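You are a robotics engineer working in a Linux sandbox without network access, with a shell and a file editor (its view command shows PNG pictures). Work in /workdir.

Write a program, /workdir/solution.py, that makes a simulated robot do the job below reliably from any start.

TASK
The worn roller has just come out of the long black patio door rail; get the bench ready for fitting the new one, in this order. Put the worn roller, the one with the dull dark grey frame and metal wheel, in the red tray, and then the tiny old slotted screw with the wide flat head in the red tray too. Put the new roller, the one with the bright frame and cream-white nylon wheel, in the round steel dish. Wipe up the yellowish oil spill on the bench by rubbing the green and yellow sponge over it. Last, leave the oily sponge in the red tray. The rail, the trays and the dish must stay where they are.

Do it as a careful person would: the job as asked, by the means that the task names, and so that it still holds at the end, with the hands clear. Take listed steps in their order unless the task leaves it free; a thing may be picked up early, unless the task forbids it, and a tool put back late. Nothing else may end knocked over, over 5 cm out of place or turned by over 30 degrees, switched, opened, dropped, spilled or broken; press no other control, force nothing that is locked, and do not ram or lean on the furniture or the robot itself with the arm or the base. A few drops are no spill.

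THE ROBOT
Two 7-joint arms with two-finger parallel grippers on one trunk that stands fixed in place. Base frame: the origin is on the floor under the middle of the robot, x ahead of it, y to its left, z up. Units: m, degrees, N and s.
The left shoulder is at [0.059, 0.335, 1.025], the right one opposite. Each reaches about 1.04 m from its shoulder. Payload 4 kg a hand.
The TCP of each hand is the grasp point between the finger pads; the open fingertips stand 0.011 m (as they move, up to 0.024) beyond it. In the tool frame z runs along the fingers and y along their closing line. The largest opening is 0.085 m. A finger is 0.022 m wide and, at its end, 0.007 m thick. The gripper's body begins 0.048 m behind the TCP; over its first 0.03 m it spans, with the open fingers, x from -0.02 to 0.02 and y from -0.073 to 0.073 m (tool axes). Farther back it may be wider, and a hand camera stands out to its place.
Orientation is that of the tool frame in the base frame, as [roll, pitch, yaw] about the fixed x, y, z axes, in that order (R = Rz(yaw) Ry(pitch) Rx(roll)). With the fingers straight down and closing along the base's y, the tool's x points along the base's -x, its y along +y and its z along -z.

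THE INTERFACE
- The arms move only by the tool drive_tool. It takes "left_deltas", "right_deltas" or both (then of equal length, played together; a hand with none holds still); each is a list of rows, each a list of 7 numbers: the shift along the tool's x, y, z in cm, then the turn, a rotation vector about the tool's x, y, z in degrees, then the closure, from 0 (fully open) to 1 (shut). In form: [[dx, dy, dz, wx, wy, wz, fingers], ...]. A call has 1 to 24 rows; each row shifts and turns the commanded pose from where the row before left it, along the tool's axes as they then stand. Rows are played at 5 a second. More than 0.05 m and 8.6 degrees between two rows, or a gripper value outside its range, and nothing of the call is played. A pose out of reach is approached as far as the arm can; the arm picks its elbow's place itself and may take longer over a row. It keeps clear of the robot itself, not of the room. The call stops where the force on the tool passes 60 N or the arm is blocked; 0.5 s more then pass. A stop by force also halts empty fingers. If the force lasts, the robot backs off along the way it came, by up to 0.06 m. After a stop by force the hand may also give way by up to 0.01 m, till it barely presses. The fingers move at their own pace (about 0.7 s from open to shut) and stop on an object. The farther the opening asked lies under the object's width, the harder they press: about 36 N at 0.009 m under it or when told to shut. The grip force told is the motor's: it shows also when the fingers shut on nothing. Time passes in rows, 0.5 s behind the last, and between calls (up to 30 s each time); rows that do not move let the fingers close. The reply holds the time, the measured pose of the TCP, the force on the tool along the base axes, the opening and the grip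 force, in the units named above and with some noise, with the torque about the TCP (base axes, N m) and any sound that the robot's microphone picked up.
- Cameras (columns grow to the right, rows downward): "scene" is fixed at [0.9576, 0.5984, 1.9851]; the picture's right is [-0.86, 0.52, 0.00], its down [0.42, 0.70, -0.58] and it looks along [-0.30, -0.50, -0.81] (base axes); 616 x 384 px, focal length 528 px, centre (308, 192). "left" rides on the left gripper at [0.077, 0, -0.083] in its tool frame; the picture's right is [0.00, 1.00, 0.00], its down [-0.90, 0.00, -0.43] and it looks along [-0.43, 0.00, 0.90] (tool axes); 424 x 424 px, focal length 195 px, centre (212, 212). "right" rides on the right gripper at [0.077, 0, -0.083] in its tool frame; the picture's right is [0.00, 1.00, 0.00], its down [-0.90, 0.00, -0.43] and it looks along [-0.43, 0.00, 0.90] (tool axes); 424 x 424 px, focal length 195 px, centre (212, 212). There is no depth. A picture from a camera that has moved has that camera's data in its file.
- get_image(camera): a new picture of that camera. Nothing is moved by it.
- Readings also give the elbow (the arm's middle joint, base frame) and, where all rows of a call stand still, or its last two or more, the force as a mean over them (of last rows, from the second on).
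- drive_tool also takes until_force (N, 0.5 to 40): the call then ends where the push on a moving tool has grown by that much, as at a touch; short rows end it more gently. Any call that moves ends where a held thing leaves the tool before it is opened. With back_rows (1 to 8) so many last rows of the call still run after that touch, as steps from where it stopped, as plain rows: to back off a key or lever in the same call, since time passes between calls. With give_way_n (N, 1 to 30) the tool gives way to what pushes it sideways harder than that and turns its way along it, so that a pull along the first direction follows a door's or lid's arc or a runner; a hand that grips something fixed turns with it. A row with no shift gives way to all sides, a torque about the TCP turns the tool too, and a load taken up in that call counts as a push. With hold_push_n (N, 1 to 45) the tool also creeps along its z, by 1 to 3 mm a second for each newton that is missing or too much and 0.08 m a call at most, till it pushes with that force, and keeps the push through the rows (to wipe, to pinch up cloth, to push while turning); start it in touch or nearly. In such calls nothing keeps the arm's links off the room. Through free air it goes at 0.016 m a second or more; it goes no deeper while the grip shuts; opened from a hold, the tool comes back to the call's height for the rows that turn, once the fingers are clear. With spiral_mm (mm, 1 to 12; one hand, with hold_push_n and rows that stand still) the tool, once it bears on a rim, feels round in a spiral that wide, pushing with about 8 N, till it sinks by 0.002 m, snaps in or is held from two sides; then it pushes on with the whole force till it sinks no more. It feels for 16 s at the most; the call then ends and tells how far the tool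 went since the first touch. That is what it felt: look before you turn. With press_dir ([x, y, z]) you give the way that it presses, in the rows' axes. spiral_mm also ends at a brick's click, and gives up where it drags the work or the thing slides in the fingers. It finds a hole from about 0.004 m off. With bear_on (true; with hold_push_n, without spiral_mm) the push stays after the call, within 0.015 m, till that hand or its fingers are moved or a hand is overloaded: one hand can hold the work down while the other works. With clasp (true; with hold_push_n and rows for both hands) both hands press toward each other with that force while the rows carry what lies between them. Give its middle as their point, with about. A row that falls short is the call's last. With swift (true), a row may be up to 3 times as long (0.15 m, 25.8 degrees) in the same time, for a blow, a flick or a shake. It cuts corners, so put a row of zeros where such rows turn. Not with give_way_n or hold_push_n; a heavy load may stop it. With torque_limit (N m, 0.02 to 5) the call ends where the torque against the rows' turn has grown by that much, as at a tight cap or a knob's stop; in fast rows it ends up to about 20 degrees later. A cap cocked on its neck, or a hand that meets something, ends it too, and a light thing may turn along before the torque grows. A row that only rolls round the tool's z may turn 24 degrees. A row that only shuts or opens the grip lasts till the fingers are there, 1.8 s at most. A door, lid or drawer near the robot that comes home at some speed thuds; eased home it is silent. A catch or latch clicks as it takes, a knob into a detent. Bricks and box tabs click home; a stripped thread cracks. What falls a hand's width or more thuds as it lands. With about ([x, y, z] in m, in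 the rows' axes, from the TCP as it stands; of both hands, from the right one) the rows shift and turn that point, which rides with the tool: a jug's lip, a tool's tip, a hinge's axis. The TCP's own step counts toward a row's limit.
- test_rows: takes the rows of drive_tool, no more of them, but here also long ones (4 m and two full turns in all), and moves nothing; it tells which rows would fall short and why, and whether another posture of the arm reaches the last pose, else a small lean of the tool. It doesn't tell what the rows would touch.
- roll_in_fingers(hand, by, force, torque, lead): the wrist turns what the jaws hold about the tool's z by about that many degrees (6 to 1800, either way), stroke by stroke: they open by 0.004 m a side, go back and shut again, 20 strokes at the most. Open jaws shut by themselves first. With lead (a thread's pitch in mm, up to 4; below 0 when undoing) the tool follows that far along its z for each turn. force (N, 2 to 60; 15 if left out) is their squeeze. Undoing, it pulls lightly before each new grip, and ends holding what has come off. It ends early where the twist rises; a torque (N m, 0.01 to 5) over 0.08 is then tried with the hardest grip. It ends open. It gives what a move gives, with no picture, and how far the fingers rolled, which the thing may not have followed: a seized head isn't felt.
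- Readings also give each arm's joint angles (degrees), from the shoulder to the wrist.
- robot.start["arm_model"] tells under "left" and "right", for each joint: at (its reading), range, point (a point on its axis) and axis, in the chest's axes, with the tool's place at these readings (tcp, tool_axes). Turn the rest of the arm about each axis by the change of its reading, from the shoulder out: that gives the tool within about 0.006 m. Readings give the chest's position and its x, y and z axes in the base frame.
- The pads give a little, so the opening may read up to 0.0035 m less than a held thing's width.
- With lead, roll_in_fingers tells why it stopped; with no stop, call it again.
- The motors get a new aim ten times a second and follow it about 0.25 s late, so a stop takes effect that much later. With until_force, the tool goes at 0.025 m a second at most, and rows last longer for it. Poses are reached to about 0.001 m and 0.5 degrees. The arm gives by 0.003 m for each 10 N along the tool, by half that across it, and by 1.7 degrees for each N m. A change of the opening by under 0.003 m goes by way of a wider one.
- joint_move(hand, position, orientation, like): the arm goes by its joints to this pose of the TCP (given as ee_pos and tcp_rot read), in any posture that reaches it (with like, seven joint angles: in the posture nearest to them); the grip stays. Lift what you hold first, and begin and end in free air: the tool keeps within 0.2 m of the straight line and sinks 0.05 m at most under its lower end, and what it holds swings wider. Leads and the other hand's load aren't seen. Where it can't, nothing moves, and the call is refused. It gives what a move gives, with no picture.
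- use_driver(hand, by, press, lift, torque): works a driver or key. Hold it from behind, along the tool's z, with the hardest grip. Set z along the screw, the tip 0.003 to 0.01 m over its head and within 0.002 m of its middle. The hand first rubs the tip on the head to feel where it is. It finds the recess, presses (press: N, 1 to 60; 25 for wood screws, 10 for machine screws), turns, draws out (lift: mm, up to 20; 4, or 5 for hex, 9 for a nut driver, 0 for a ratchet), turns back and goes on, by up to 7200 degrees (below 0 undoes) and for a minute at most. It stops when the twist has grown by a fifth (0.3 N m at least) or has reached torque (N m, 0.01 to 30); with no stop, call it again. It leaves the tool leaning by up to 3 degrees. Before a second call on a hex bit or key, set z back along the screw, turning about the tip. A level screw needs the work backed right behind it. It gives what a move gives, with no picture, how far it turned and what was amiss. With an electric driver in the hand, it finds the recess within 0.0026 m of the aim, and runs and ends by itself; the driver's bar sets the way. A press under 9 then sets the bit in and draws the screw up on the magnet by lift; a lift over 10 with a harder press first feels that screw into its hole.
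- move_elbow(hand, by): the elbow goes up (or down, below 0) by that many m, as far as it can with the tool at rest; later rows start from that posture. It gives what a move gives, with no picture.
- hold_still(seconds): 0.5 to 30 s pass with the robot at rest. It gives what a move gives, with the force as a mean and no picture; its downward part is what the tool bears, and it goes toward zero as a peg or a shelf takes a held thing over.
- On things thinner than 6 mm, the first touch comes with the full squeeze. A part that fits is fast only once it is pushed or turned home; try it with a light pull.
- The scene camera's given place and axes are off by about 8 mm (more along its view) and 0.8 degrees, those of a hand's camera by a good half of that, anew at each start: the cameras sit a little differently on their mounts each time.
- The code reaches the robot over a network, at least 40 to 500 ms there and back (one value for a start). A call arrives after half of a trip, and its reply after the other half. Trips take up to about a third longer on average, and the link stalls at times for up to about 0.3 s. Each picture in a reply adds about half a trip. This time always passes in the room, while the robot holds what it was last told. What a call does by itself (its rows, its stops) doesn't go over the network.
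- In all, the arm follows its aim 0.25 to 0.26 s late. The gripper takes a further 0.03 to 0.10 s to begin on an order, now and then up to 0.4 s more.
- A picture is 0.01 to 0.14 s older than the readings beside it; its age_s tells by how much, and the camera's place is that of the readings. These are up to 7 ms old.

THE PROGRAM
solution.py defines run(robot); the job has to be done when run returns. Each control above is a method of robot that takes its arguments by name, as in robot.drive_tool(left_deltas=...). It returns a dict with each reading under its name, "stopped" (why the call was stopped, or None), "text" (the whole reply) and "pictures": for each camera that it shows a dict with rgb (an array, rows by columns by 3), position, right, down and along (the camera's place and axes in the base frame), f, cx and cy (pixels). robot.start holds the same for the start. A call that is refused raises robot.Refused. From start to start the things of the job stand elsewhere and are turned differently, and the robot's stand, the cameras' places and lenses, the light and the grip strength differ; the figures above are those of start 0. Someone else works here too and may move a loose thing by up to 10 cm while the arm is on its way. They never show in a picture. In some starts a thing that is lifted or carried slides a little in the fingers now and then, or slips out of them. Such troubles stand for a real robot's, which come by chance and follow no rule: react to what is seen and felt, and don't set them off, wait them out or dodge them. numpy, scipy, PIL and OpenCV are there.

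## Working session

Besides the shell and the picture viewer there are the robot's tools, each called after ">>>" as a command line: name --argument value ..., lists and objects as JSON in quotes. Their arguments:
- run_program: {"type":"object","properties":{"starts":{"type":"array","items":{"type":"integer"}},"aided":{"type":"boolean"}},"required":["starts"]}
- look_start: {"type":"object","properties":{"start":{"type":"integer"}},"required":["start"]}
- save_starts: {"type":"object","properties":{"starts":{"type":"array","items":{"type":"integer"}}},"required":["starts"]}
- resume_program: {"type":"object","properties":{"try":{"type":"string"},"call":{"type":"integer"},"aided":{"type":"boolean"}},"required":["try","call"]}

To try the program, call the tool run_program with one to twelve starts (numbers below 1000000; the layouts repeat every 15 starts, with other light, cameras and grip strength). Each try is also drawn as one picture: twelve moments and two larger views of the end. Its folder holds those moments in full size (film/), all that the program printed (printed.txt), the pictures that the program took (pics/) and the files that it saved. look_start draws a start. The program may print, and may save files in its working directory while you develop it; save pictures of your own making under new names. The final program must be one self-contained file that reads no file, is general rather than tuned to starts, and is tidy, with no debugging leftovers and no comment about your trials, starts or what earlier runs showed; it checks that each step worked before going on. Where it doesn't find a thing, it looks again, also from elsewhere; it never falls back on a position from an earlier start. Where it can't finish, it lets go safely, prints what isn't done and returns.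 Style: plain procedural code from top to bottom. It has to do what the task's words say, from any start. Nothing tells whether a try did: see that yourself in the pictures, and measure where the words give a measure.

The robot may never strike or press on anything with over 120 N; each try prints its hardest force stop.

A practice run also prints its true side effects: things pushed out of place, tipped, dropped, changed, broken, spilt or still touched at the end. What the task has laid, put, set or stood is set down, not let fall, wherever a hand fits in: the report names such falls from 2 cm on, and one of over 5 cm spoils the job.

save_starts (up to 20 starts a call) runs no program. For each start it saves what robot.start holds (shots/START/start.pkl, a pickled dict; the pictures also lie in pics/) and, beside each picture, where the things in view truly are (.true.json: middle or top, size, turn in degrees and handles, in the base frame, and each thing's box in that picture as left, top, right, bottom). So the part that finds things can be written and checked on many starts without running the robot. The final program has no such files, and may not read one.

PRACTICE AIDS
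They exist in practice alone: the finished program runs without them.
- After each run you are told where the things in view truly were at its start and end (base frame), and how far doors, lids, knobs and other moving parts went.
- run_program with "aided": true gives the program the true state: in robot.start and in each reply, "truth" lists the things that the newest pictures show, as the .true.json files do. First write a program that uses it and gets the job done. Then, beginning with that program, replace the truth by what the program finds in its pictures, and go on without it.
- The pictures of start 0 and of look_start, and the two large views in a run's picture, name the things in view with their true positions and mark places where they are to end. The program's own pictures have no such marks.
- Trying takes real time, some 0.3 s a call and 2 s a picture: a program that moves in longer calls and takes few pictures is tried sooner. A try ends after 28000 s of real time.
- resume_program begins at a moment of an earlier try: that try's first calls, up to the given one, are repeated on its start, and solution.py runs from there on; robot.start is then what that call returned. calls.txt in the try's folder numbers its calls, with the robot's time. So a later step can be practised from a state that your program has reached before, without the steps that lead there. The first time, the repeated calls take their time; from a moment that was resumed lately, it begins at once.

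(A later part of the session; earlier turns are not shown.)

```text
truly, parts that move: worn wheel at the rail's vice end turns from 0 (shut) to 360 (open) degrees: 0 at the start, 0 to 3 on the way, 3 at the end; driver chuck turns from 0 (shut) to 360 (open) degrees: -0 at the start, -0 to -0 on the way, -0 at the end; torque collar turns from 0 (shut) to 240 (open) degrees: 80 at the start, 80 to 80 on the way, 80 at the end; direction switch slides from 0 (shut) to 14 (open) mm: 14 at the start, 14 to 14 on the way, 14 at the end; driver trigger slides from 0 (shut) to 8 (open) mm: -0 at the start, -0 to -0 on the way, -0 at the end; orange front battery latch turns from 0 (shut) to 7 (open) degrees: -0 at the start, -0 to -0 on the way, -0 at the end; nylon roller wheel turns from 0 (shut) to 360 (open) degrees: -0 at the start, -1.4 to -0 on the way, -0 at the end; pliers handle turns from 0 (shut) to 26 (open) degrees: 11 at the start, 11 to 11 on the way, 11 at the end
The job is done.

start 440400: the program ran to its end; ended at 279 s after 106 calls; force stops 0; side effects: roller nylon was dropped, not set down; sponge was laid on the spill, not wiped over it; new nylon roller was let fall 5 cm into its place; picture: runs/046_start440400/film.png
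truly, at the start (base frame, m): worn door roller middle [0.518, 0.133, 0.918], turned -70.0 degrees; red scrap tray middle [0.73, 0.22, 0.875], turned -90.0 degrees; old slotted screw middle [0.737, -0.081, 0.868], turned -77.0 degrees; new nylon roller middle [0.809, -0.09, 0.867], turned 63.0 degrees; parts dish middle [0.526, -0.133, 0.882], turned 87.0 degrees; sponge middle [0.77, 0.07, 0.876]; worn wheel at the rail's vice end middle [0.502, 0.149, 0.918], turned to 0.0 degrees (shut 0.0, open 360.0); driver chuck middle [0.503, -0.379, 0.885], turned to -0.0 degrees (shut 0.0, open 360.0); torque collar middle [0.501, -0.406, 0.885], turned to 80.0 degrees (shut 0.0, open 240.0); direction switch middle [0.469, -0.456, 0.885], slid to 0.014 (shut 0.0, open 0.014); deck board offcut middle [0.538, 0.284, 0.872], turned -90.0 degrees; driver trigger middle [0.539, -0.444, 0.885], slid to -0.0 (shut 0.0, open 0.008); cordless driver middle [0.549, -0.47, 0.885], turned 86.0 degrees; orange front battery latch middle [0.643, -0.448, 0.885], turned to -0.0 degrees (shut 0.0, open 7.0); orange-latched battery middle [0.633, -0.476, 0.885], turned 86.0 degrees
truly, at the end (base frame, m): worn door roller middle [0.714, 0.198, 0.871], turned 1.0 degrees; red scrap tray middle [0.73, 0.22, 0.875], turned -90.0 degrees; old slotted screw middle [0.764, 0.202, 0.872], turned -43.0 degrees; new nylon roller middle [0.515, -0.22, 0.867], turned 143.0 degrees; parts dish middle [0.526, -0.133, 0.882], turned 87.0 degrees; sponge middle [0.77, 0.07, 0.876]; direction switch middle [0.469, -0.456, 0.885], slid to 0.014 (shut 0.0, open 0.014); torque collar middle [0.501, -0.406, 0.885], turned to 80.0 degrees (shut 0.0, open 240.0); patio door rail middle [0.529, 0.52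, 0.898], turned -90.0 degrees; driver chuck middle [0.503, -0.379, 0.885], turned to -0.0 degrees (shut 0.0, open 360.0); cordless driver middle [0.549, -0.47, 0.885], turned 86.0 degrees; driver trigger middle [0.539, -0.444, 0.885], slid to -0.0 (shut 0.0, open 0.008); deck board offcut middle [0.538, 0.284, 0.872], turned -90.0 degrees; nylon roller wheel middle [0.538, -0.225, 0.867], turned to 357.9 degrees (shut 0.0, open 360.0)
truly, parts that move: worn wheel at the rail's vice end turns from 0 (shut) to 360 (open) degrees: 0 at the start, 0 to 1.5 on the way, 1.5 at the end; driver chuck turns from 0 (shut) to 360 (open) degrees: -0 at the start, -0 to -0 on the way, -0 at the end; torque collar turns from 0 (shut) to 240 (open) degrees: 80 at the start, 80 to 80 on the way, 80 at the end; direction switch slides from 0 (shut) to 14 (open) mm: 14 at the start, 14 to 14 on the way, 14 at the end; driver trigger slides from 0 (shut) to 8 (open) mm: -0 at the start, -0 to -0 on the way, -0 at the end; orange front battery latch turns from 0 (shut) to 7 (open) degrees: -0 at the start, -0 to -0 on the way, -0 at the end; nylon roller wheel turns from 0 (shut) to 360 (open) degrees: -0 at the start, -0 to 357.9 on the way, 357.9 at the end; pliers handle turns from 0 (shut) to 26 (open) degrees: 11 at the start, 11 to 11 on the way, 11 at the end
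The new roller slipped out of the fingers.
Stopped: the new roller is out of reach. Not done: new roller into the dish; wiping up the oil; sponge into the red tray; the last check.

start 123123: the program ran to its end; ended at 402 s after 145 calls; force stops 0; side effects: none; picture: runs/046_start123123/film.png
truly, at the start (base frame, m): worn door roller middle [0.518, 0.083, 0.918], turned -70.0 degrees; red scrap tray middle [0.73, 0.17, 0.875], turned -90.0 degrees; old slotted screw middle [0.562, 0.016, 0.868], turned 0.0 degrees; new nylon roller middle [0.592, -0.17, 0.867], turned -60.0 degrees; parts dish middle [0.58, -0.338, 0.882], turned -19.0 degrees; sponge middle [0.77, 0.02, 0.876]; worn wheel at the rail's vice end middle [0.502, 0.099, 0.918], turned to 0.0 degrees (shut 0.0, open 360.0); deck board offcut middle [0.538, 0.234, 0.872], turned -90.0 degrees; nylon roller wheel middle [0.574, -0.157, 0.867], turned to -0.0 degrees (shut 0.0, open 360.0); driver chuck middle [0.503, -0.429, 0.885], turned to -0.0 degrees (shut 0.0, open 360.0); torque collar middle [0.501, -0.456, 0.885], turned to 80.0 degrees (shut 0.0, open 240.0); direction switch middle [0.469, -0.506, 0.885], slid to 0.014 (shut 0.0, open 0.014); driver trigger middle [0.539, -0.494, 0.885], slid to -0.0 (shut 0.0, open 0.008); patio door rail middle [0.529, 0.47, 0.898], turned -90.0 degrees; cordless driver middle [0.549, -0.52, 0.885], turned 86.0 degrees
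truly, at the end (base frame, m): worn door roller middle [0.715, 0.147, 0.871], turned 1.0 degrees; red scrap tray middle [0.73, 0.17, 0.875], turned -90.0 degrees; old slotted screw middle [0.764, 0.152, 0.872], turned 45.0 degrees; new nylon roller middle [0.584, -0.331, 0.871], turned 15.0 degrees; parts dish middle [0.58, -0.338, 0.882], turned -19.0 degrees; sponge middle [0.732, 0.195, 0.88]; direction switch middle [0.469, -0.506, 0.885], slid to 0.014 (shut 0.0, open 0.014); patio door rail middle [0.529, 0.47, 0.898], turned -90.0 degrees; torque collar middle [0.501, -0.456, 0.885], turned to 80.0 degrees (shut 0.0, open 240.0); driver chuck middle [0.503, -0.429, 0.885], turned to -0.0 degrees (shut 0.0, open 360.0); cordless driver middle [0.549, -0.52, 0.885], turned 86.0 degrees; driver trigger middle [0.539, -0.494, 0.885], slid to -0.0 (shut 0.0, open 0.008); nylon roller wheel middle [0.567, -0.345, 0.871], turned to -0.8 degrees (shut 0.0, open 360.0); orange front battery latch middle [0.643, -0.498, 0.885], turned to -0.0 degrees (shut 0.0, open 7.0); orange-latched battery middle [0.633, -0.526, 0.885], turned 86.0 degrees; deck board offcut middle [0.538, 0.234, 0.872], turned -90.0 degrees
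truly, parts that move: worn wheel at the rail's vice end turns from 0 (shut) to 360 (open) degrees: 0 at the start, 0 to 3.5 on the way, 3.4 at the end; nylon roller wheel turns from 0 (shut) to 360 (open) degrees: -0 at the start, -1 to -0 on the way, -0.8 at the end; driver chuck turns from 0 (shut) to 360 (open) degrees: -0 at the start, -0 to -0 on the way, -0 at the end; torque collar turns from 0 (shut) to 240 (open) degrees: 80 at the start, 80 to 80 on the way, 80 at the end; direction switch slides from 0 (shut) to 14 (open) mm: 14 at the start, 14 to 14 on the way, 14 at the end; driver trigger slides from 0 (shut) to 8 (open) mm: -0 at the start, -0 to -0 on the way, -0 at the end; orange front battery latch turns from 0 (shut) to 7 (open) degrees: -0 at the start, -0 to -0 on the way, -0 at the end; pliers handle turns from 0 (shut) to 26 (open) degrees: 11 at the start, 11 to 11 on the way, 11 at the end
The job is done.

start 781402: the program ran to its end; ended at 403 s after 152 calls; force stops 0; side effects: none; picture: runs/046_start781402/film.png
truly, at the start (base frame, m): worn door roller middle [0.518, 0.083, 0.918], turned -70.0 degrees; red scrap tray middle [0.73, 0.17, 0.875], turned -90.0 degrees; new nylon roller middle [0.82, -0.082, 0.867], turned 26.0 degrees; parts dish middle [0.572, -0.268, 0.882], turned -66.0 degrees; sponge middle [0.909, 0.195, 0.876]; worn wheel at the rail's vice end middle [0.502, 0.099, 0.918], turned to 0.0 degrees (shut 0.0, open 360.0); deck board offcut middle [0.538, 0.234, 0.872], turned -90.0 degrees; patio door rail middle [0.529, 0.47, 0.898], turned -90.0 degrees; driver chuck middle [0.503, -0.428, 0.885], turned to -0.0 degrees (shut 0.0, open 360.0)
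truly, at the end (base frame, m): worn door roller middle [0.718, 0.146, 0.871], turned 0.0 degrees; red scrap tray middle [0.73, 0.17, 0.875], turned -90.0 degrees; old slotted screw middle [0.766, 0.15, 0.872], turned -42.0 degrees; new nylon roller middle [0.578, -0.263, 0.871], turned -1.0 degrees; parts dish middle [0.572, -0.268, 0.882], turned -66.0 degrees; sponge middle [0.728, 0.197, 0.88]; direction switch middle [0.469, -0.506, 0.885], slid to 0.014 (shut 0.0, open 0.014); torque collar middle [0.502, -0.456, 0.885], turned to 80.0 degrees (shut 0.0, open 240.0); patio door rail middle [0.529, 0.47, 0.898], turned -90.0 degrees; driver chuck middle [0.503, -0.428, 0.885], turned to -0.0 degrees (shut 0.0, open 360.0); cordless driver middle [0.549, -0.52, 0.885], turned 86.0 degrees; driver trigger middle [0.539, -0.494, 0.885], slid to -0.0 (shut 0.0, open 0.008); nylon roller wheel middle [0.558, -0.272, 0.871], turned to 1.6 degrees (shut 0.0, open 360.0); orange front battery latch middle [0.643, -0.498, 0.885], turned to -0.0 degrees (shut 0.0, open 7.0); orange-latched battery middle [0.633, -0.526, 0.885], turned 86.0 degrees; deck board offcut middle [0.538, 0.234, 0.872], turned -90.0 degrees
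truly, parts that move: worn wheel at the rail's vice end turns from 0 (shut) to 360 (open) degrees: 0 at the start, 0 to 2.2 on the way, 2.2 at the end; driver chuck turns from 0 (shut) to 360 (open) degrees: -0 at the start, -0 to -0 on the way, -0 at the end; direction switch slides from 0 (shut) to 14 (open) mm: 14 at the start, 14 to 14 on the way, 14 at the end; torque collar turns from 0 (shut) to 240 (open) degrees: 80 at the start, 80 to 80 on the way, 80 at the end; driver trigger slides from 0 (shut) to 8 (open) mm: -0 at the start, -0 to -0 on the way, -0 at the end; orange front battery latch turns from 0 (shut) to 7 (open) degrees: -0 at the start, -0 to -0 on the way, -0 at the end; nylon roller wheel turns from 0 (shut) to 360 (open) degrees: -0 at the start, -0 to 2.3 on the way, 1.6 at the end; pliers handle turns from 0 (shut) to 26 (open) degrees: 11 at the start, 11 to 11 on the way, 11 at the end
The job is done.

start 98987: the program ran to its end; ended at 334 s after 143 calls; force stops 0; side effects: none; picture: runs/046_start98987/film.png
truly, at the start (base frame, m): worn door roller middle [0.518, 0.083, 0.918], turned -70.0 degrees; red scrap tray middle [0.73, 0.17, 0.875], turned -90.0 degrees; new nylon roller middle [0.732, -0.133, 0.867], turned -56.0 degrees; parts dish middle [0.51, -0.243, 0.882], turned -167.0 degrees; sponge middle [0.847, -0.142, 0.876]; worn wheel at the rail's vice end middle [0.502, 0.099, 0.918], turned to 0.0 degrees (shut 0.0, open 360.0); deck board offcut middle [0.538, 0.234, 0.872], turned -90.0 degrees; driver chuck middle [0.503, -0.428, 0.885], turned to -0.0 degrees (shut 0.0, open 360.0)
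truly, at the end (base frame, m): worn door roller middle [0.731, 0.125, 0.871], turned -46.0 degrees; red scrap tray middle [0.73, 0.17, 0.875], turned -90.0 degrees; old slotted screw middle [0.769, 0.15, 0.872], turned -125.0 degrees; new nylon roller middle [0.514, -0.236, 0.871], turned 14.0 degrees; parts dish middle [0.51, -0.243, 0.882], turned -167.0 degrees; sponge middle [0.73, 0.191, 0.88]; direction switch middle [0.469, -0.506, 0.885], slid to 0.014 (shut 0.0, open 0.014); torque collar middle [0.502, -0.456, 0.885], turned to 80.0 degrees (shut 0.0, open 240.0); driver chuck middle [0.503, -0.428, 0.885], turned to -0.0 degrees (shut 0.0, open 360.0); patio door rail middle [0.529, 0.47, 0.898], turned -90.0 degrees; cordless driver middle [0.549, -0.52, 0.885], turned 86.0 degrees; driver trigger middle [0.539, -0.494, 0.885], slid to -0.0 (shut 0.0, open 0.008); nylon roller wheel middle [0.496, -0.25, 0.871], turned to -0.6 degrees (shut 0.0, open 360.0); orange front battery latch middle [0.643, -0.498, 0.885], turned to -0.0 degrees (shut 0.0, open 7.0); orange-latched battery middle [0.633, -0.526, 0.885], turned 86.0 degrees; deck board offcut middle [0.538, 0.234, 0.872], turned -90.0 degrees
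truly, parts that move: worn wheel at the rail's vice end turns from 0 (shut) to 360 (open) degrees: 0 at the start, 0 to 2 on the way, 2 at the end; driver chuck turns from 0 (shut) to 360 (open) degrees: -0 at the start, -0 to -0 on the way, -0 at the end; direction switch slides from 0 (shut) to 14 (open) mm: 14 at the start, 14 to 14 on the way, 14 at the end; torque collar turns from 0 (shut) to 240 (open) degrees: 80 at the start, 80 to 80 on the way, 80 at the end; driver trigger slides from 0 (shut) to 8 (open) mm: -0 at the start, -0 to -0 on the way, -0 at the end; orange front battery latch turns from 0 (shut) to 7 (open) degrees: -0 at the start, -0 to -0 on the way, -0 at the end; nylon roller wheel turns from 0 (shut) to 360 (open) degrees: -0 at the start, -2 to -0 on the way, -0.6 at the end; pliers handle turns from 0 (shut) to 26 (open) degrees: 11 at the start, 11 to 11 on the way, 11 at the end
The job is done.

start 436168: the program ran to its end; ended at 561 s after 243 calls; force stops 0; side effects: none; picture: runs/046_start436168/film.png
truly, at the start (base frame, m): worn door roller middle [0.468, 0.083, 0.918], turned -70.0 degrees; red scrap tray middle [0.68, 0.17, 0.875], turned -90.0 degrees; new nylon roller middle [0.766, -0.104, 0.867], turned 102.0 degrees; parts dish middle [0.482, -0.257, 0.882], turned -159.0 degrees; sponge middle [0.83, 0.163, 0.876]; worn wheel at the rail's vice end middle [0.452, 0.099, 0.918], turned to 0.0 degrees (shut 0.0, open 360.0); deck board offcut middle [0.488, 0.234, 0.872], turned -90.0 degrees; driver chuck middle [0.453, -0.428, 0.885], turned to -0.0 degrees (shut 0.0, open 360.0); torque collar middle [0.452, -0.456, 0.885], turned to 80.0 degrees (shut 0.0, open 240.0); nylon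 roller wheel middle [0.78, -0.122, 0.867], turned to -0.0 degrees (shut 0.0, open 360.0); driver trigger middle [0.489, -0.494, 0.885], slid to -0.0 (shut 0.0, open 0.008); patio door rail middle [0.479, 0.47, 0.898], turned -90.0 degrees; flat screwdriver middle [0.751, -0.245, 0.873], turned 173.0 degrees; cordless driver middle [0.499, -0.52, 0.885], turned 86.0 degrees; orange front battery latch middle [0.593, -0.498, 0.885], turned to -0.0 degrees (shut 0.0, open 7.0)
truly, at the end (base frame, m): worn door roller middle [0.682, 0.126, 0.871], turned -45.0 degrees; red scrap tray middle [0.679, 0.17, 0.875], turned -90.0 degrees; old slotted screw middle [0.72, 0.151, 0.868], turned -65.0 degrees; new nylon roller middle [0.476, -0.258, 0.871], turned 90.0 degrees; parts dish middle [0.482, -0.257, 0.882], turned -159.0 degrees; sponge middle [0.686, 0.193, 0.88]; patio door rail middle [0.479, 0.47, 0.898], turned -90.0 degrees; direction switch middle [0.419, -0.506, 0.885], slid to 0.014 (shut 0.0, open 0.014); torque collar middle [0.452, -0.456, 0.885], turned to 80.0 degrees (shut 0.0, open 240.0); driver chuck middle [0.453, -0.428, 0.885], turned to -0.0 degrees (shut 0.0, open 360.0); cordless driver middle [0.499, -0.52, 0.885], turned 86.0 degrees; driver trigger middle [0.489, -0.494, 0.885], slid to -0.0 (shut 0.0, open 0.008); nylon roller wheel middle [0.486, -0.278, 0.871], turned to 0.8 degrees (shut 0.0, open 360.0); orange front battery latch middle [0.593, -0.498, 0.885], turned to -0.0 degrees (shut 0.0, open 7.0); orange-latched battery middle [0.583, -0.526, 0.885], turned 86.0 degrees; deck board offcut middle [0.488, 0.234, 0.872], turned -90.0 degrees
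truly, parts that move: worn wheel at the rail's vice end turns from 0 (shut) to 360 (open) degrees: 0 at the start, 0 to 2.3 on the way, 2.3 at the end; driver chuck turns from 0 (shut) to 360 (open) degrees: -0 at the start, -0 to -0 on the way, -0 at the end; torque collar turns from 0 (shut) to 240 (open) degrees: 80 at the start, 80 to 80 on the way, 80 at the end; nylon roller wheel turns from 0 (shut) to 360 (open) degrees: -0 at the start, -0 to 1.7 on the way, 0.8 at the end; driver trigger slides from 0 (shut) to 8 (open) mm: -0 at the start, -0 to -0 on the way, -0 at the end; orange front battery latch turns from 0 (shut) to 7 (open) degrees: -0 at the start, -0 to -0 on the way, -0 at the end; direction switch slides from 0 (shut) to 14 (open) mm: 14 at the start, 14 to 14 on the way, 14 at the end; pliers handle turns from 0 (shut) to 26 (open) degrees: 11 at the start, 11 to 11 on the way, 11 at the end
The job is done.
```

```bash
cd /workdir; wc -l src/*; cat src/1_head.py src/2_*.py
```

```text
  228 src/1_head.py
  437 src/2_vision.py
   85 src/3_map.py
  176 src/4_motion.py
  237 src/5_plan.py
  218 src/6_look.py
  344 src/7_task.py
 1725 total
"""Clear the bench for fitting a new patio door roller.

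Lengths are in m, angles in degrees. A hand's pose is [x, y, z, heading, pitch]: the heading
points to the side where the hand's camera sits, and the pitch swings the fingers that way.
A thing's place holds "at" (the middle of its foot), "yaw" and "side" (-1 if it lies turned over).
"""
from functools import lru_cache
from itertools import product

import cv2
import numpy as np
from scipy import fft, ndimage
from scipy.optimize import least_squares, minimize
from scipy.spatial.transform import Rotation

HANDS = ("right", "left")
WIDE_OPEN = 0.085
TOOL_LENGTH = 0.3095                    # from the wrist to the TCP
UPPER_ARM, FOREARM = 0.421, 0.314
LONGEST_SPAN = 0.725                    # from the shoulder to the wrist
CAMERA_AT = np.array([0.077, 0.0, -0.083])
CAMERA_AXES = np.array([[0, 1, 0], [-0.9026, 0, -0.4305], [-0.4305, 0, 0.9026]]).T
USUAL_BENCH_HEIGHT = 0.86               # a first guess; the bench is then felt
MAP_HALF, MAP_CELL, MAP_LAYERS = 0.56, 0.002, 30
SEARCH_RADIUS = 0.45
HEAVIEST = 2.8                          # N; nothing that is to be picked up weighs as much
HOVER = 0.05                            # the last look at a thing is from this far before the grip
# Where the left camera goes for the look round (the right one mirrors it): ahead, aside, turn, pitch.
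SURVEY = [(-0.2, 0.23, 45, 25), (0.02, 0.26, -45, 15), (0.21, 0.18, 0, 30), (0.01, 0.05, 60, 15),
          (-0.19, 0.04, -10, 35)]
# How far past the rail's middle the screwdriver's tip goes under it, stroke by stroke.
SWEEP_DEPTHS = (-0.002, 0.016, 0.034, -0.005)
UP = np.array([0.0, 0.0, 1.0])

state = {}


class GiveUp(Exception):
    """The job cannot be taken any further."""


class Slipped(Exception):
    """The held thing has left the fingers."""


# ---------------------------------------------------------------- geometry

def wrap(angle):
    return (angle + 180.0) % 360.0 - 180.0


def ramp(value, low, high):
    return np.clip((value - low) / (high - low), 0.0, 1.0)


def bearing(vector):
    return np.degrees(np.arctan2(vector[1], vector[0]))


def apart(a, b):
    return float(np.hypot(a[0] - b[0], a[1] - b[1]))


def spin(yaw):
    c, s = np.cos(np.radians(yaw)), np.sin(np.radians(yaw))
    return np.array([[c, -s, 0], [s, c, 0], [0, 0, 1]])


def tool_axes(pose):
    c, s = np.cos(np.radians(pose[4])), np.sin(np.radians(pose[4]))
    return spin(pose[3]) @ np.array([[c, 0, s], [0, -1, 0], [s, 0, -c]])


def shifted(pose, by):
    return np.r_[pose[:3] + by, pose[3:]]


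def circle(radius, x=0.0, y=0.0, first=0, last=360):
    turn = np.radians(np.linspace(first, last, 37))
    return np.c_[x + radius * np.cos(turn), y + radius * np.sin(turn)]


def rectangle(length, width):
    return np.array([[1, 1], [-1, 1], [-1, -1], [1, -1], [1, 1]]) * [length / 2, width / 2]


def along_lines(lines, step):
    """Evenly spread points on the lines, and the lines' direction (radians) at each."""
    points, directions = [], []
    for line in lines:
        legs = np.diff(line, axis=0)
        ends = np.r_[0, np.cumsum(np.hypot(*legs.T))]
        marks = np.arange(step / 2, ends[-1], step)
        points.append(np.c_[np.interp(marks, ends, line[:, 0]), np.interp(marks, ends, line[:, 1])])
        directions.append(np.arctan2(legs[:, 1], legs[:, 0])[np.searchsorted(ends, marks) - 1])
    return np.vstack(points), np.concatenate(directions)


def placed(place, points, height=0.0):
    """Flat points in a thing's own axes, as points in the base frame."""
    points = np.atleast_2d(points) * [1, place["side"]]
    return place["at"] + np.c_[points, np.full(len(points), height)] @ spin(place["yaw"]).T


def level_grid(centre, half, cell, z):
    steps = np.arange(-round(half / cell), round(half / cell) + 1) * cell
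    return np.stack(np.broadcast_arrays(centre[0] + steps, centre[1] + steps[:, None], z), -1).astype(np.float32)


# ---------------------------------------------------------------- shapes of the things and the hand

ROLLER_LINES = [
    np.array([[-27.3, 14.4], [17, 14.4], [19.5, 11.5], [20, 0.5], [27, -4], [27, -7], [12, -7.5], [7, -9],
              [3, -14], [-24, -14.2], [-27.3, -11], [-27.3, 14.4]]) / 1000,
    circle(0.0175, -0.0208, -0.0096, 112, 345),
    circle(0.0033, -0.0208, -0.0096),
    circle(0.0025, 0.013, -0.0008)]
# How red and how yellow the frame and the wheel are beside the bench.
ROLLER_HUES = {"worn roller": [[-0.055, -0.01], [0.05, 0.18]], "new roller": [[-0.01, 0.0], [0.03, 0.08]]}
SCREW_LINES = [circle(0.006), rectangle(0.011, 0.0022)]
HANDLE_LINE = np.array([[0, 5], [-6, 12], [-13, 12], [-20, 10], [-40, 14], [-98, 14], [-105, 7], [-105, -7], [-98, -14],
                        [-40, -14], [-20, -10], [-13, -12], [-6, -12], [0, -5], [0, 5]]) / 1000
SHAFT_LENGTH = 0.105
RAIL_WIDTH, RAIL_TOP = 0.058, 0.052
RAIL_GAP = 0.024                        # the rail lies on boards this thick
RAIL_OVERHANG = 0.109                   # and stands out this far over the first one
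TRAY_SIZE = np.array([0.15, 0.12])
SPONGE_SIZE = np.array([0.09, 0.06])
SCRAP_HEIGHT = 0.012                    # allowed for what lies in the red tray already
LIP = 0.006                             # height of the bench's front edge
FLOOR = 0.004                           # thickness of the tray's and the dish's floor

# lines: the edges seen from above, at height "top"; tone: the colour that shows them; cell: the
# fineness of the search; span: the turn after which the thing looks the same; least: a passing score
SHAPES = {
    "red tray": dict(lines=[rectangle(*TRAY_SIZE)], top=0.030, tone="red", cell=0.002, span=180, least=0.3),
    "blue tray": dict(lines=[rectangle(0.11, 0.075)], top=0.016, tone="blue", cell=0.002, span=180, least=0.3),
    "dish": dict(lines=[circle(0.0745)], top=0.043, tone="light", cell=0.0015, span=0, least=0.2),
    "sponge": dict(lines=[rectangle(*SPONGE_SIZE)], top=0.031, tone="green", cell=0.002, span=180, least=0.3),
    "screwdriver": dict(lines=[HANDLE_LINE], top=0.014, tone="blue", cell=0.002, span=360, least=0.45),
    "worn roller": dict(lines=ROLLER_LINES, top=0.013, tone="light", cell=0.001, span=360, least=0.26),
    "new roller": dict(lines=ROLLER_LINES, top=0.013, tone="light", cell=0.001, span=360, least=0.285),
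    "screw": dict(lines=SCREW_LINES, top=0.0155, tone="light", cell=0.0007, span=180, least=0.265),
}

# The pads close along the thing's y on the point "at", "height" over its foot, and reach "depth" under that point.
# They are told to close to "squeeze", hold nothing under "least", and let go by opening to "release".
# To slide the thing they press on the point "handle", "spread" apart.
ROLLER_GRIP = dict(at=[-0.0195, -0.0063], height=0.008, depth=0.0055, width=0.0415, squeeze=0, least=0.02,
                   release=0.047, handle=[-0.009, 0], spread=0.005)
GRIPS = {
    "worn roller": ROLLER_GRIP,
    "new roller": ROLLER_GRIP,
    "screw": dict(at=[0, 0], height=0.0075, depth=0.005, width=0.012, squeeze=0, least=0.0007, release=0.02),
    "sponge": dict(at=[0, 0], height=0.023, depth=0.009, width=0.06, squeeze=0.04, least=0.03, release=0.069,
                   handle=[0, 0], spread=0.03),
    "screwdriver": dict(at=[-0.05, 0], height=0.014, depth=0.011, width=0.028, squeeze=0, least=0.015, release=0.036),
}


def finger_reach(width):
    """How far the fingertips stand beyond the TCP at this opening."""
    return np.sqrt(0.0575 ** 2 - (width / 2 - 0.0057) ** 2) - 0.033


def hand_parts(width):
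    """The gripper as prisms along the tool's x: (first x, last x, outline in y and z)."""
    y, z = width / 2, finger_reach(width)
    finger = [
        (0.011, [[y, z], [y + 0.0075, z], [y + 0.014, z - 0.02], [y + 0.024, z - 0.038], [y, z - 0.038]]),
        (0.0135, [[y + 0.001, z - 0.037], [y + 0.024, z - 0.037], [y + 0.032, z - 0.05],
                  [0.062 + y / 6, -0.064 - y / 2], [0.035, -0.095], [0.01, -0.078]]),
        (0.0195, [[y + 0.002, z - 0.039], [y + 0.013, z - 0.039], [y + 0.013, z - 0.049],
                  [0.02, -0.083], [0.007, -0.078]])]
    parts = [(-half, half, np.array(outline + outline[:1]) * [sign, 1]) for half, outline in finger for sign in (1, -1)]
    return parts + [(-0.032, 0.032, rectangle(0.066, 0.03) - [0, 0.078])]


BODY_PARTS = [(-0.038, 0.038, rectangle(0.076, 0.08) - [0, 0.115]),
              (-0.053, -0.03, rectangle(0.045, 0.05) - [0, 0.107]),
              (0.05, 0.105, rectangle(0.05, 0.05) - [0, 0.095]),
              (-0.046, 0.085, rectangle(0.092, 0.06) - [0, 0.18])]


@lru_cache(maxsize=None)
def hand_points(width):
    """Points all over the gripper's skin, in the tool frame."""
    clouds = []
    for parts, step in ((hand_parts(width), 0.005), (BODY_PARTS, 0.014)):
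        for first, last, outline in parts:
            ring = np.vstack([outline, along_lines([outline], step)[0]])
            for x in np.linspace(first, last, int((last - first) / step / 2) + 2):
                clouds.append(np.c_[np.full(len(ring), x), ring])
    return np.vstack(clouds)


def footprint(name):
    hull = cv2.convexHull(np.vstack(SHAPES[name]["lines"]).astype(np.float32))[:, 0].astype(float)
    return np.vstack([hull, hull[:1]])


def prisms(name):
    """The thing as upright convex prisms: (outline, bottom, top)."""
    if name == "rail":
        return [(rectangle(0.8, 0.0435) + [0.4, 0.0073], RAIL_GAP, RAIL_TOP),
                (rectangle(0.773, RAIL_WIDTH) + [0.4135, 0], RAIL_GAP, RAIL_TOP)]
    if name == "board":
        return [(rectangle(0.15, 0.165), 0, RAIL_GAP)]
    top = SHAPES[name]["top"]
    if name == "screwdriver":
        return [(footprint(name), 0, 2 * top), (rectangle(SHAFT_LENGTH, 0.008) + [SHAFT_LENGTH / 2, 0], 0.01, 0.017)]
    return [(footprint(name), 0, top)]


def skins(name, place, step=0.005):
    """Points round the bottom and the top of each of the thing's prisms."""
    clouds = []
    for outline, bottom, top in prisms(name):
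        ring = np.vstack([outline, along_lines([outline], step)[0]])
        clouds.append(np.vstack([placed(place, ring, bottom), placed(place, ring, top)]))
    return clouds


def local(place, points):
    """Points of the base frame in a thing's own axes."""
    return (points - place["at"]) @ spin(place["yaw"])


# ---------------------------------------------------------------- pictures

def project(view, points):
    seen = (points - view["eye"].astype(points.dtype)) @ view["axes"].astype(points.dtype)
    return view["middle"].astype(points.dtype) + view["f"] * seen[..., :2] / np.maximum(seen[..., 2:], 0.005)


def rays(view, pixels):
    out = np.c_[(pixels - view["middle"]) / view["f"], np.ones(len(pixels))] @ view["axes"].T
    return out / np.linalg.norm(out, axis=1, keepdims=True)


def resample(image, pixels, border=cv2.BORDER_CONSTANT):
    return cv2.remap(image, pixels.astype(np.float32), None, cv2.INTER_LINEAR, borderMode=border)


def remount(view, error):
    """The view with its camera shifted and turned on its mount."""
    return dict(view, eye=view["eye"] + view["axes"] @ error[:3],
                axes=view["axes"] @ Rotation.from_rotvec(error[3:]).as_matrix())


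def blanked(view, solids, margin):
    """The view without the pixels that these convex solids cover."""
    free = np.ones_like(view["free"])
    for solid in solids:
        ahead = solid[(solid - view["eye"]) @ view["axes"][:, 2] > 0.005]
        if len(ahead) > 2:
            cv2.fillConvexPoly(free, cv2.convexHull(project(view, ahead).round().astype(np.int32)), 0)
    return dict(view, free=view["free"] * cv2.erode(free, np.ones((margin, margin), np.uint8)))


def without_things(views, *kept):
    """The views without the pixels of the known things, save those named."""
    solids = [skin for name, place in state["places"].items() if name not in kept for skin in skins(name, place, 0.02)]
    return [blanked(view, solids + scrap_skins(), 7) for view in views]


def scrap_skins():
    """What lay in the red tray from the start."""
    return [np.vstack([placed(state["places"]["red tray"], piece, z) for z in (FLOOR, SCRAP_HEIGHT)])
            for piece in state["scrap"]]


def beside_bench(rgb):
    """The colours as parts of the bare bench's colour; what is overexposed is taken to be colourless."""
    greys = rgb.reshape(-1, 3)[::7] + 1
    greys = greys[greys.min(1) >= 0.7 * greys.max(1)]
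    sound = greys[greys.max(1) < 250]
    cast = np.median(sound[sound[:, 1] >= np.percentile(sound[:, 1], 70)], axis=0)
    parts = rgb * (cast[1] / cast / np.percentile(greys[:, 1], 85)).astype(np.float32)
    return np.where(rgb < 250, parts, parts.max(2, keepdims=True))


def make_view(camera, picture, width=WIDE_OPEN, load=np.zeros((0, 3))):
    """A picture with its camera's true place, its colours relative to the bench, and what the hand leaves free."""
    light = np.log((beside_bench(np.asarray(picture["rgb"], np.float32)) + 0.05) / 1.05)
    view = dict(camera=camera, picture=picture, eye=np.array(picture["position"], float), f=float(picture["f"]),
                axes=np.array([picture["right"], picture["down"], picture["along"]], float).T,
                middle=np.array([picture["cx"], picture["cy"]]) - 0.5,
                light=light, free=np.ones(light.shape[:2], np.float32))
    if camera == "scene":
        return view
    error = state["mount"].get(camera, np.zeros(6))
    on_tool = remount(dict(view, eye=CAMERA_AT, axes=CAMERA_AXES), error)
    solids = [np.array([[x, *corner] for x in (first, last) for corner in outline])
              for first, last, outline in hand_parts(width)]
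    free = blanked(on_tool, solids + [load], 11 if camera in state["mount"] else 35)["free"]
    return remount(dict(view, free=free), error)


def tone(view, kind):
    """How much each pixel has of the named colour."""
    light = view["light"]
    if kind == "light":
        return light
    level, red, blue = light[..., 1], light[..., 0] - light[..., 1], light[..., 2] - light[..., 1]
    if kind == "red":
        return ramp(red, 0.24, 0.5) * ramp(blue, -0.45, -0.3)
    if kind == "green":
        return ramp(np.minimum(-red, -blue), 0.1, 0.3)
    if kind == "blue":
        return ramp(np.minimum(-red, blue), 0.06, 0.2)
    if kind == "dark":
        return ramp(-level, 0.4, 1.3) * ramp(-abs(red), -0.35, -0.2)
    if kind == "oil":
        return ramp(-blue, 0.04, 0.12) * ramp(blue, -0.4, -0.3) * ramp(-abs(red), -0.1, -0.05) * ramp(level, -0.8, -0.6)
    return np.maximum(ramp(np.hypot(red, blue), 0.1, 0.2), ramp(-level, 0.75, 1.05))       # not bench


def sight(view, pixels, cells=5):
    """1 where the view shows the grid's cells with some room round them, else 0."""
    return cv2.erode((resample(view["free"], pixels) > 0.99).astype(np.float32), np.ones((cells, cells), np.uint8))


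def share(views, kind, grid):
< truncated lines 334-395 >
...anked[:, 0] < np.minimum(240, 0.8 * ranked[:, 1]))
        if sure.any():
            pairs.append((i, j, pixels_a[sure], pixels_b[best[sure]]))
    spread = np.tile([0.004, 0.004, 0.008, 0.007, 0.007, 0.007], 2)

    def misses(errors, softness):
        fixed = [remount(view, errors.reshape(2, 6)[HANDS.index(view["camera"])]) for view in views]
        out = [errors / spread]
        for i, j, pixels_a, pixels_b in pairs:
            a, b, base = rays(fixed[i], pixels_a), rays(fixed[j], pixels_b), fixed[j]["eye"] - fixed[i]["eye"]
            across_a, across_b = np.cross(base, a), np.cross(base, b)
            miss = fixed[i]["f"] * (across_a * b).sum(1) / np.sqrt((across_a ** 2 + across_b ** 2).sum(1) + 1e-9)
            out.append(np.sign(miss) * np.sqrt(np.log1p((miss / softness) ** 2)))
        return np.concatenate(out)

    errors = np.zeros(12)
    for softness in (4, 1.5, 0.6, 0.35):
        errors = least_squares(misses, errors, x_scale=spread, max_nfev=15, args=(softness,)).x
    return dict(zip(HANDS, errors.reshape(2, 6)))


# ---------------------------------------------------------------- finding things

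def edge_field(views, kind, grid, cell):
    """The edges that the views show in the grid's plane, as complex numbers of twice their direction."""
    total = weights = 0
    for view in views:
        pixels = project(view, grid)
        distance = np.linalg.norm(grid - view["eye"].astype(np.float32), axis=-1)
        pixel = float(view["eye"][2] - grid[0, 0, 2]) * 1.1 / view["f"]
        image = cv2.GaussianBlur(tone(view, kind), (0, 0), max(0.6, 0.7 * cell / pixel))
        flat = np.atleast_3d(resample(image, pixels, cv2.BORDER_REPLICATE))
        slope = (np.gradient(flat, axis=0) - 1j * np.gradient(flat, axis=1)) * max(1.0, pixel / cell)
        strongest = cv2.dilate((abs(slope) ** 2).mean(2), np.ones((3, 3), np.uint8))
        faint = 0.025 if kind == "light" else 0.1
        weight = sight(view, pixels) / distance ** 3
        total, weights = total + weight * (slope ** 2).mean(2) / (strongest + faint ** 2), weights + weight
    return (total / (weights + 1.0)).astype(np.complex64)


def outline_places(name, views, centre, radius, foot, count=1):
    """The places within the radius where the thing's outline and colour fit the views best, the best first."""
    shape = SHAPES[name]
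    cell = shape["cell"] * (1.5 if radius > 0.2 else 1)
    points, directions = along_lines(shape["lines"], cell / 2)
    size = np.linalg.norm(points, axis=1).max()
    grid = level_grid(centre, radius + size + 3 * cell, cell, foot + shape["top"])
    field = edge_field(views, shape["tone"], grid, cell)
    if shape["tone"] != "light":
        body = (share(views, shape["tone"], grid)[0] > 0.5).astype(np.uint8)
        field *= cv2.dilate(cv2.erode(body, disc(0.006 / cell)), disc(0.024 / cell))

    def template(yaw, side):
        offsets = (points * [1, side]) @ spin(yaw)[:2, :2].T / cell
        return offsets, np.exp(-2j * (side * directions + np.radians(yaw))) / len(points)

    def misfit(guess, side):
        offsets, weights = template(np.degrees(guess[2] * cell / size), side)
        return -(ndimage.map_coordinates(field, (offsets + guess[:2]).T[::-1], order=1) * weights).real.sum()

    cells, padded = len(field), fft.next_fast_len(len(field))
    spectrum = fft.fft2(ndimage.gaussian_filter(field, 0.6), (padded, padded))
    yaws = np.arange(0, max(shape["span"], 1), max(2.0, np.degrees(3 * cell / size)))
    turns = [(yaw, side) for yaw in yaws for side in ((1, -1) if "roller" in name else (1,))]
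    best, which = np.full((cells, cells), -1.0, np.float32), np.zeros((cells, cells), int)
    for k, (yaw, side) in enumerate(turns):
        offsets, weights = template(yaw, side)
        kernel = np.zeros((padded, padded), np.complex64)
        np.add.at(kernel, tuple(np.round(-offsets).astype(int).T[::-1]), weights)
        score = fft.ifft2(spectrum * fft.fft2(kernel)).real[:cells, :cells]
        which[score > best] = k
        best = np.maximum(best, score)
    places = []
    for row, column in peaks(best, grid, centre, radius)[:count + 2]:
        yaw, side = turns[which[row, column]]
        guess = np.array([column, row, np.radians(yaw) * size / cell])
        fit = minimize(misfit, guess, (side,), "Nelder-Mead",
                       options=dict(initial_simplex=guess + np.eye(4, 3), xatol=0.03, fatol=0.001))
        places.append(dict(at=np.r_[grid[0, 0, :2] + fit.x[:2] * cell, foot], side=side, score=-fit.fun,
                           yaw=wrap(np.degrees(fit.x[2] * cell / size)) if shape["span"] else 0.0))
    return sorted(places, key=lambda place: -place["score"])[:count]


def dark_bars(views):
    """Long dark patches as wide as the rail, the darkest first, as (the end toward the work, the direction)."""
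    grid = level_grid(state["centre"], 0.6, 0.003, state["bench"] + RAIL_TOP - 0.012)
    dark, count = share(views, "dark", grid)
    bars = []
    for least in (0.85, 0.7, 0.55, 0.4, 0.25):
        for patch in patches(opened((dark > least) & (count > 1), 6), grid, 600):
            middle = patch[:, :2].mean(0)
            along, across = np.linalg.svd(patch[:, :2] - middle, full_matrices=False)[2]
            along = along * np.sign(along @ (middle - state["centre"][:2]))
            if abs(np.ptp(patch[:, :2] @ across) - RAIL_WIDTH) < 0.02 and np.ptp(patch[:, :2] @ along) > 0.18:
                bars.append((middle + along * ((patch[:, :2] - middle) @ along).min(), along))
    return bars


def find_rail(views):
    """The rail's free end, and how far beside the rail the bench's dark front edge runs."""
    gains = [(tone(view, "dark") - 0.25) * view["free"] for view in views]

    def as_place(guess):
        return dict(at=np.r_[guess[:2] / 1000, state["bench"]], yaw=guess[2] / 5, side=1)

    def misfit(guess):
        solids = skins("rail", as_place(guess), 0.05)
        return -sum((gain * (1 - blanked(view, solids, 1)["free"])).sum() for gain, view in zip(gains, views))

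    fits = []
    for end, along in dark_bars(views)[:2]:
        guess = np.r_[(end - 0.04 * along) * 1000, bearing(along) * 5]          # the worn roller hides the very end
        for stride in (8, -6, 4):
            guess = minimize(misfit, guess, method="Nelder-Mead",
                             options=dict(initial_simplex=guess + stride * np.eye(4, 3), xatol=0.3, fatol=5)).x
        fits.append(guess)
    if not fits:
        return None
    rail = as_place(min(fits, key=misfit))
    rail["at"] = placed(rail, [-0.002, 0])[0]                                   # the sawn end is bright
    offsets = np.arange(0.05, 0.3, 0.002)
    lines = np.array([placed(rail, np.c_[np.linspace(-0.35, -0.05, 30), np.full(30, y)]) for y in offsets])
    trim = share(views, "dark", lines)[0].mean(1) > 0.6
    return dict(rail, edge=offsets[trim.argmax() if trim.any() else -1])


def on_bench(points, margin=0.004):
    rail = state["places"]["rail"]
    return local(rail, points)[..., 1] < rail["edge"] - margin


def specks(views, centre, radius, height):
    """Small marks with plain ground all round them, as (strength, point), the strongest first."""
    grid = level_grid(centre, radius + 0.025, 0.001, height)
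    inner, ring = disc(8) / disc(8).sum(), disc(19) - np.pad(disc(17), 2)
    total = weights = 0
    for view in views:
        pixels = project(view, grid)
        other = (resample(tone(view, "other"), pixels) > 0.5).astype(np.uint8)
        _, labels, stats, _ = cv2.connectedComponentsWithStats(other)
        other[stats[labels, cv2.CC_STAT_AREA] < 180] = 0
        plain = sight(view, pixels) * (1 - cv2.dilate(other, disc(4))) * on_bench(grid)
        grey = resample(view["light"].mean(2), pixels)
        ground = cv2.GaussianBlur(grey * plain, (0, 0), 3) / (cv2.GaussianBlur(plain, (0, 0), 3) + 1e-4)
        detail = np.minimum(abs(cv2.GaussianBlur(grey, (0, 0), 0.7) - ground), 0.15) * plain
        cover = cv2.filter2D(plain, -1, inner)
        inside = cv2.filter2D(detail, -1, inner) / (cover + 0.01)
        around = cv2.dilate(cv2.GaussianBlur(detail, (0, 0), 2.5), ring)
        weight = ramp(cover, 0.4, 0.9) / np.linalg.norm(grid - view["eye"].astype(np.float32), axis=-1) ** 3
        total, weights = total + weight * (inside - 0.7 * around), weights + weight
    strength = total / (weights + 15)
    return [(strength[peak], grid[peak].astype(float)) for peak in peaks(strength, grid, centre, radius)[:12]]


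def stands_alone(view, clear_view, point):
    """1 if the view shows a small mark here that joins on to nothing, -1 if part of something larger, else 0."""
    grid = level_grid(point, 0.03, 0.001, point[2])
    pixels, distance = project(view, grid), np.linalg.norm(grid - point, axis=-1)
    grey = resample(view["light"].mean(2), pixels, cv2.BORDER_REPLICATE)
    detail = abs(cv2.GaussianBlur(grey, (0, 0), 0.7) - cv2.GaussianBlur(grey, (0, 0), 2))
    detail *= sight(clear_view, pixels, 11) * on_bench(grid, 0.014)
    distinct = detail > max(0.022, 0.2 * detail[distance < 0.007].max())
    labels = cv2.connectedComponents(cv2.dilate(distinct.astype(np.uint8), disc(1)))[1]
    mark = np.isin(labels, labels[(distance < 0.005) & (labels > 0)])
    if distance[mark].max(initial=0) > 0.022:
        return -1
    return int(mark.any() and sight(view, pixels, 11)[mark].all())


def lone_specks(views, centre, radius):
    """The specks within this circle that are not the tip of some tool, as (strength, point), the strongest first."""
    clear_views = without_things(views, "screw")

    def alone(point):
        return radius < 0.02 or sum(stands_alone(view, clear_view, point) / np.linalg.norm(view["eye"] - point) ** 3
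                                    for view, clear_view in zip(views, clear_views)) > 0

    return [(strength, point) for strength, point in specks(clear_views, centre, radius, state["bench"] + 0.01)
            if strength > 0.011 and not state["clutter"][map_mask(point[None], 0.006)].max() > 0.002 and alone(point)]


def oil_patches(views, centre, radius, least_area):
    """Yellowish patches that lie flat on the bench, the largest first."""
    grid = level_grid(centre, radius, 0.002, state["bench"])
    oil = opened(share(views, "oil", grid)[0] > 0.55, np.sqrt(least_area) / 0.006)
    return patches(oil, grid, least_area / 0.002 ** 2)


def lumps_in_tray(views):
    """The patches of the red tray's floor that something covers, the largest first."""
    tray = state["places"]["red tray"]
    grid = level_grid(tray["at"], 0.1, 0.001, state["bench"] + FLOOR + 0.003)
    inside = (abs(local(tray, grid)[..., :2]) < TRAY_SIZE / 2 - 0.008).all(-1)

    def shows_tray(view):
        red, count = share([view], "red", grid)
        return red[inside].sum() >= 0.7 * count[inside].sum()

    red, count = share(filter(shows_tray, views), "red", grid)
    return patches(opened(inside & (red < 0.5) & (count > 0), 1), grid, 30)


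def roller_colours(views, place):
    """How light, how red and how yellow a roller's frame (first row) and its wheel are; None if they are hidden."""
    frame = np.vstack([circle(0.006, -0.015, 0.005), circle(0.006, 0.002, 0.004)])
    wheel = circle(0.0135, -0.0208, -0.0096, 140, 320)
    colours = []
    for part in (frame, wheel):
        pixels = [project(view, placed(place, part, 0.012)[None]) for view in views]
        seen = np.vstack([resample(view["light"], at)[sight(view, at, 1) > 0] for view, at in zip(views, pixels)])
        if not len(seen):
            return None
        red, level, blue = seen.T
        colours.append(np.median([level, red - level, level - blue], axis=1))
    return np.array(colours)


def looks_like(name, views, place):
    """Whether the colours at this place are that roller's; the worn one is darker, and its wheel is browner."""
    colours = roller_colours(views, place)
    if colours is None:
        return place["score"] > 0.3
    dullness = 8 * max(colours[1, 2] - 0.11, 0) - colours[:, 0].mean() - 0.47
    likeness = dullness if name == "worn roller" else -dullness
    return abs(colours[:, 1:] - ROLLER_HUES[name]).max() < 0.095 and likeness > (0.0 if len(views) > 2 else -0.3)


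def ground_heights(centre, radius):
    """The heights at which a thing may lie within this circle."""
    along, across, _ = local(state["places"]["rail"], centre)
    by_rail = along > -radius and abs(across) < radius + 0.06
    return state["bench"] + np.array([0, RAIL_GAP, RAIL_TOP] if by_rail else [0])


def container_at(point):
    places = state["places"]
    if (abs(local(places["red tray"], point)[:2]) < TRAY_SIZE / 2).all():
        return "red tray"
    return "dish" if apart(places["dish"]["at"], point) < 0.07 else "bench"


def spot(name, views, centre, radius, leniency=0.0):
    """The thing's place within this circle, or None if the views do not show it there."""
    if name == "screw":
        return spot_screw(views, centre, radius)
    views = without_things(views, name, "rail", "red tray", "dish")
    feet = ground_heights(centre, radius) if name in GRIPS else [state["bench"]]
    found = [place for foot in feet for place in outline_places(name, views, centre, radius, foot, 4)]
    for place in sorted(found, key=lambda place: -place["score"]):
        along, across, height = local(state["places"]["rail"], place["at"])
        borne = height < 0.01 or (along > 0 and abs(across) < (0.035 if height > 0.04 else 0.1))
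        if place["score"] < SHAPES[name]["least"] - leniency or not borne or not on_bench(place["at"]):
            continue
        if name in ROLLER_HUES and not looks_like(name, views, place):
            continue
        if name in GRIPS and container_at(place["at"]) != "bench":
            place = (outline_places(name, views, place["at"], 0.008, state["bench"] + FLOOR) or [place])[0]
        return place
    return None


def spot_screw(views, centre, radius):
    """A speck with a slotted round head, or else a distinct one, as a fallen screw hides its slot."""
    found = lone_specks(views, centre, radius)
    found += [(1.0, lump.mean(0)) for lump in lumps_in_tray(without_things(views, "screw", "red tray"))
              if len(lump) < 450 and apart(lump.mean(0), centre) < radius]
    fallen = []
    for strength, point in found:
        foot = state["bench"] + FLOOR * (container_at(point) != "bench")
        clear_views = without_things(views, "screw", container_at(point))
        for place in outline_places("screw", clear_views, point, 0.008, foot):
            if place["score"] > SHAPES["screw"]["least"]:
                return place
        if strength > 0.024 and not state["clutter"][map_mask(point[None], 0.006)].any():
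            if container_at(point) == "bench":
                point = next((low for _, low in specks(clear_views, point, 0.01, foot + 0.004)), point)
            fallen.append(dict(at=np.r_[point[:2], foot], yaw=0.0, side=1, score=0.0))
    return next(iter(fallen), None)
```

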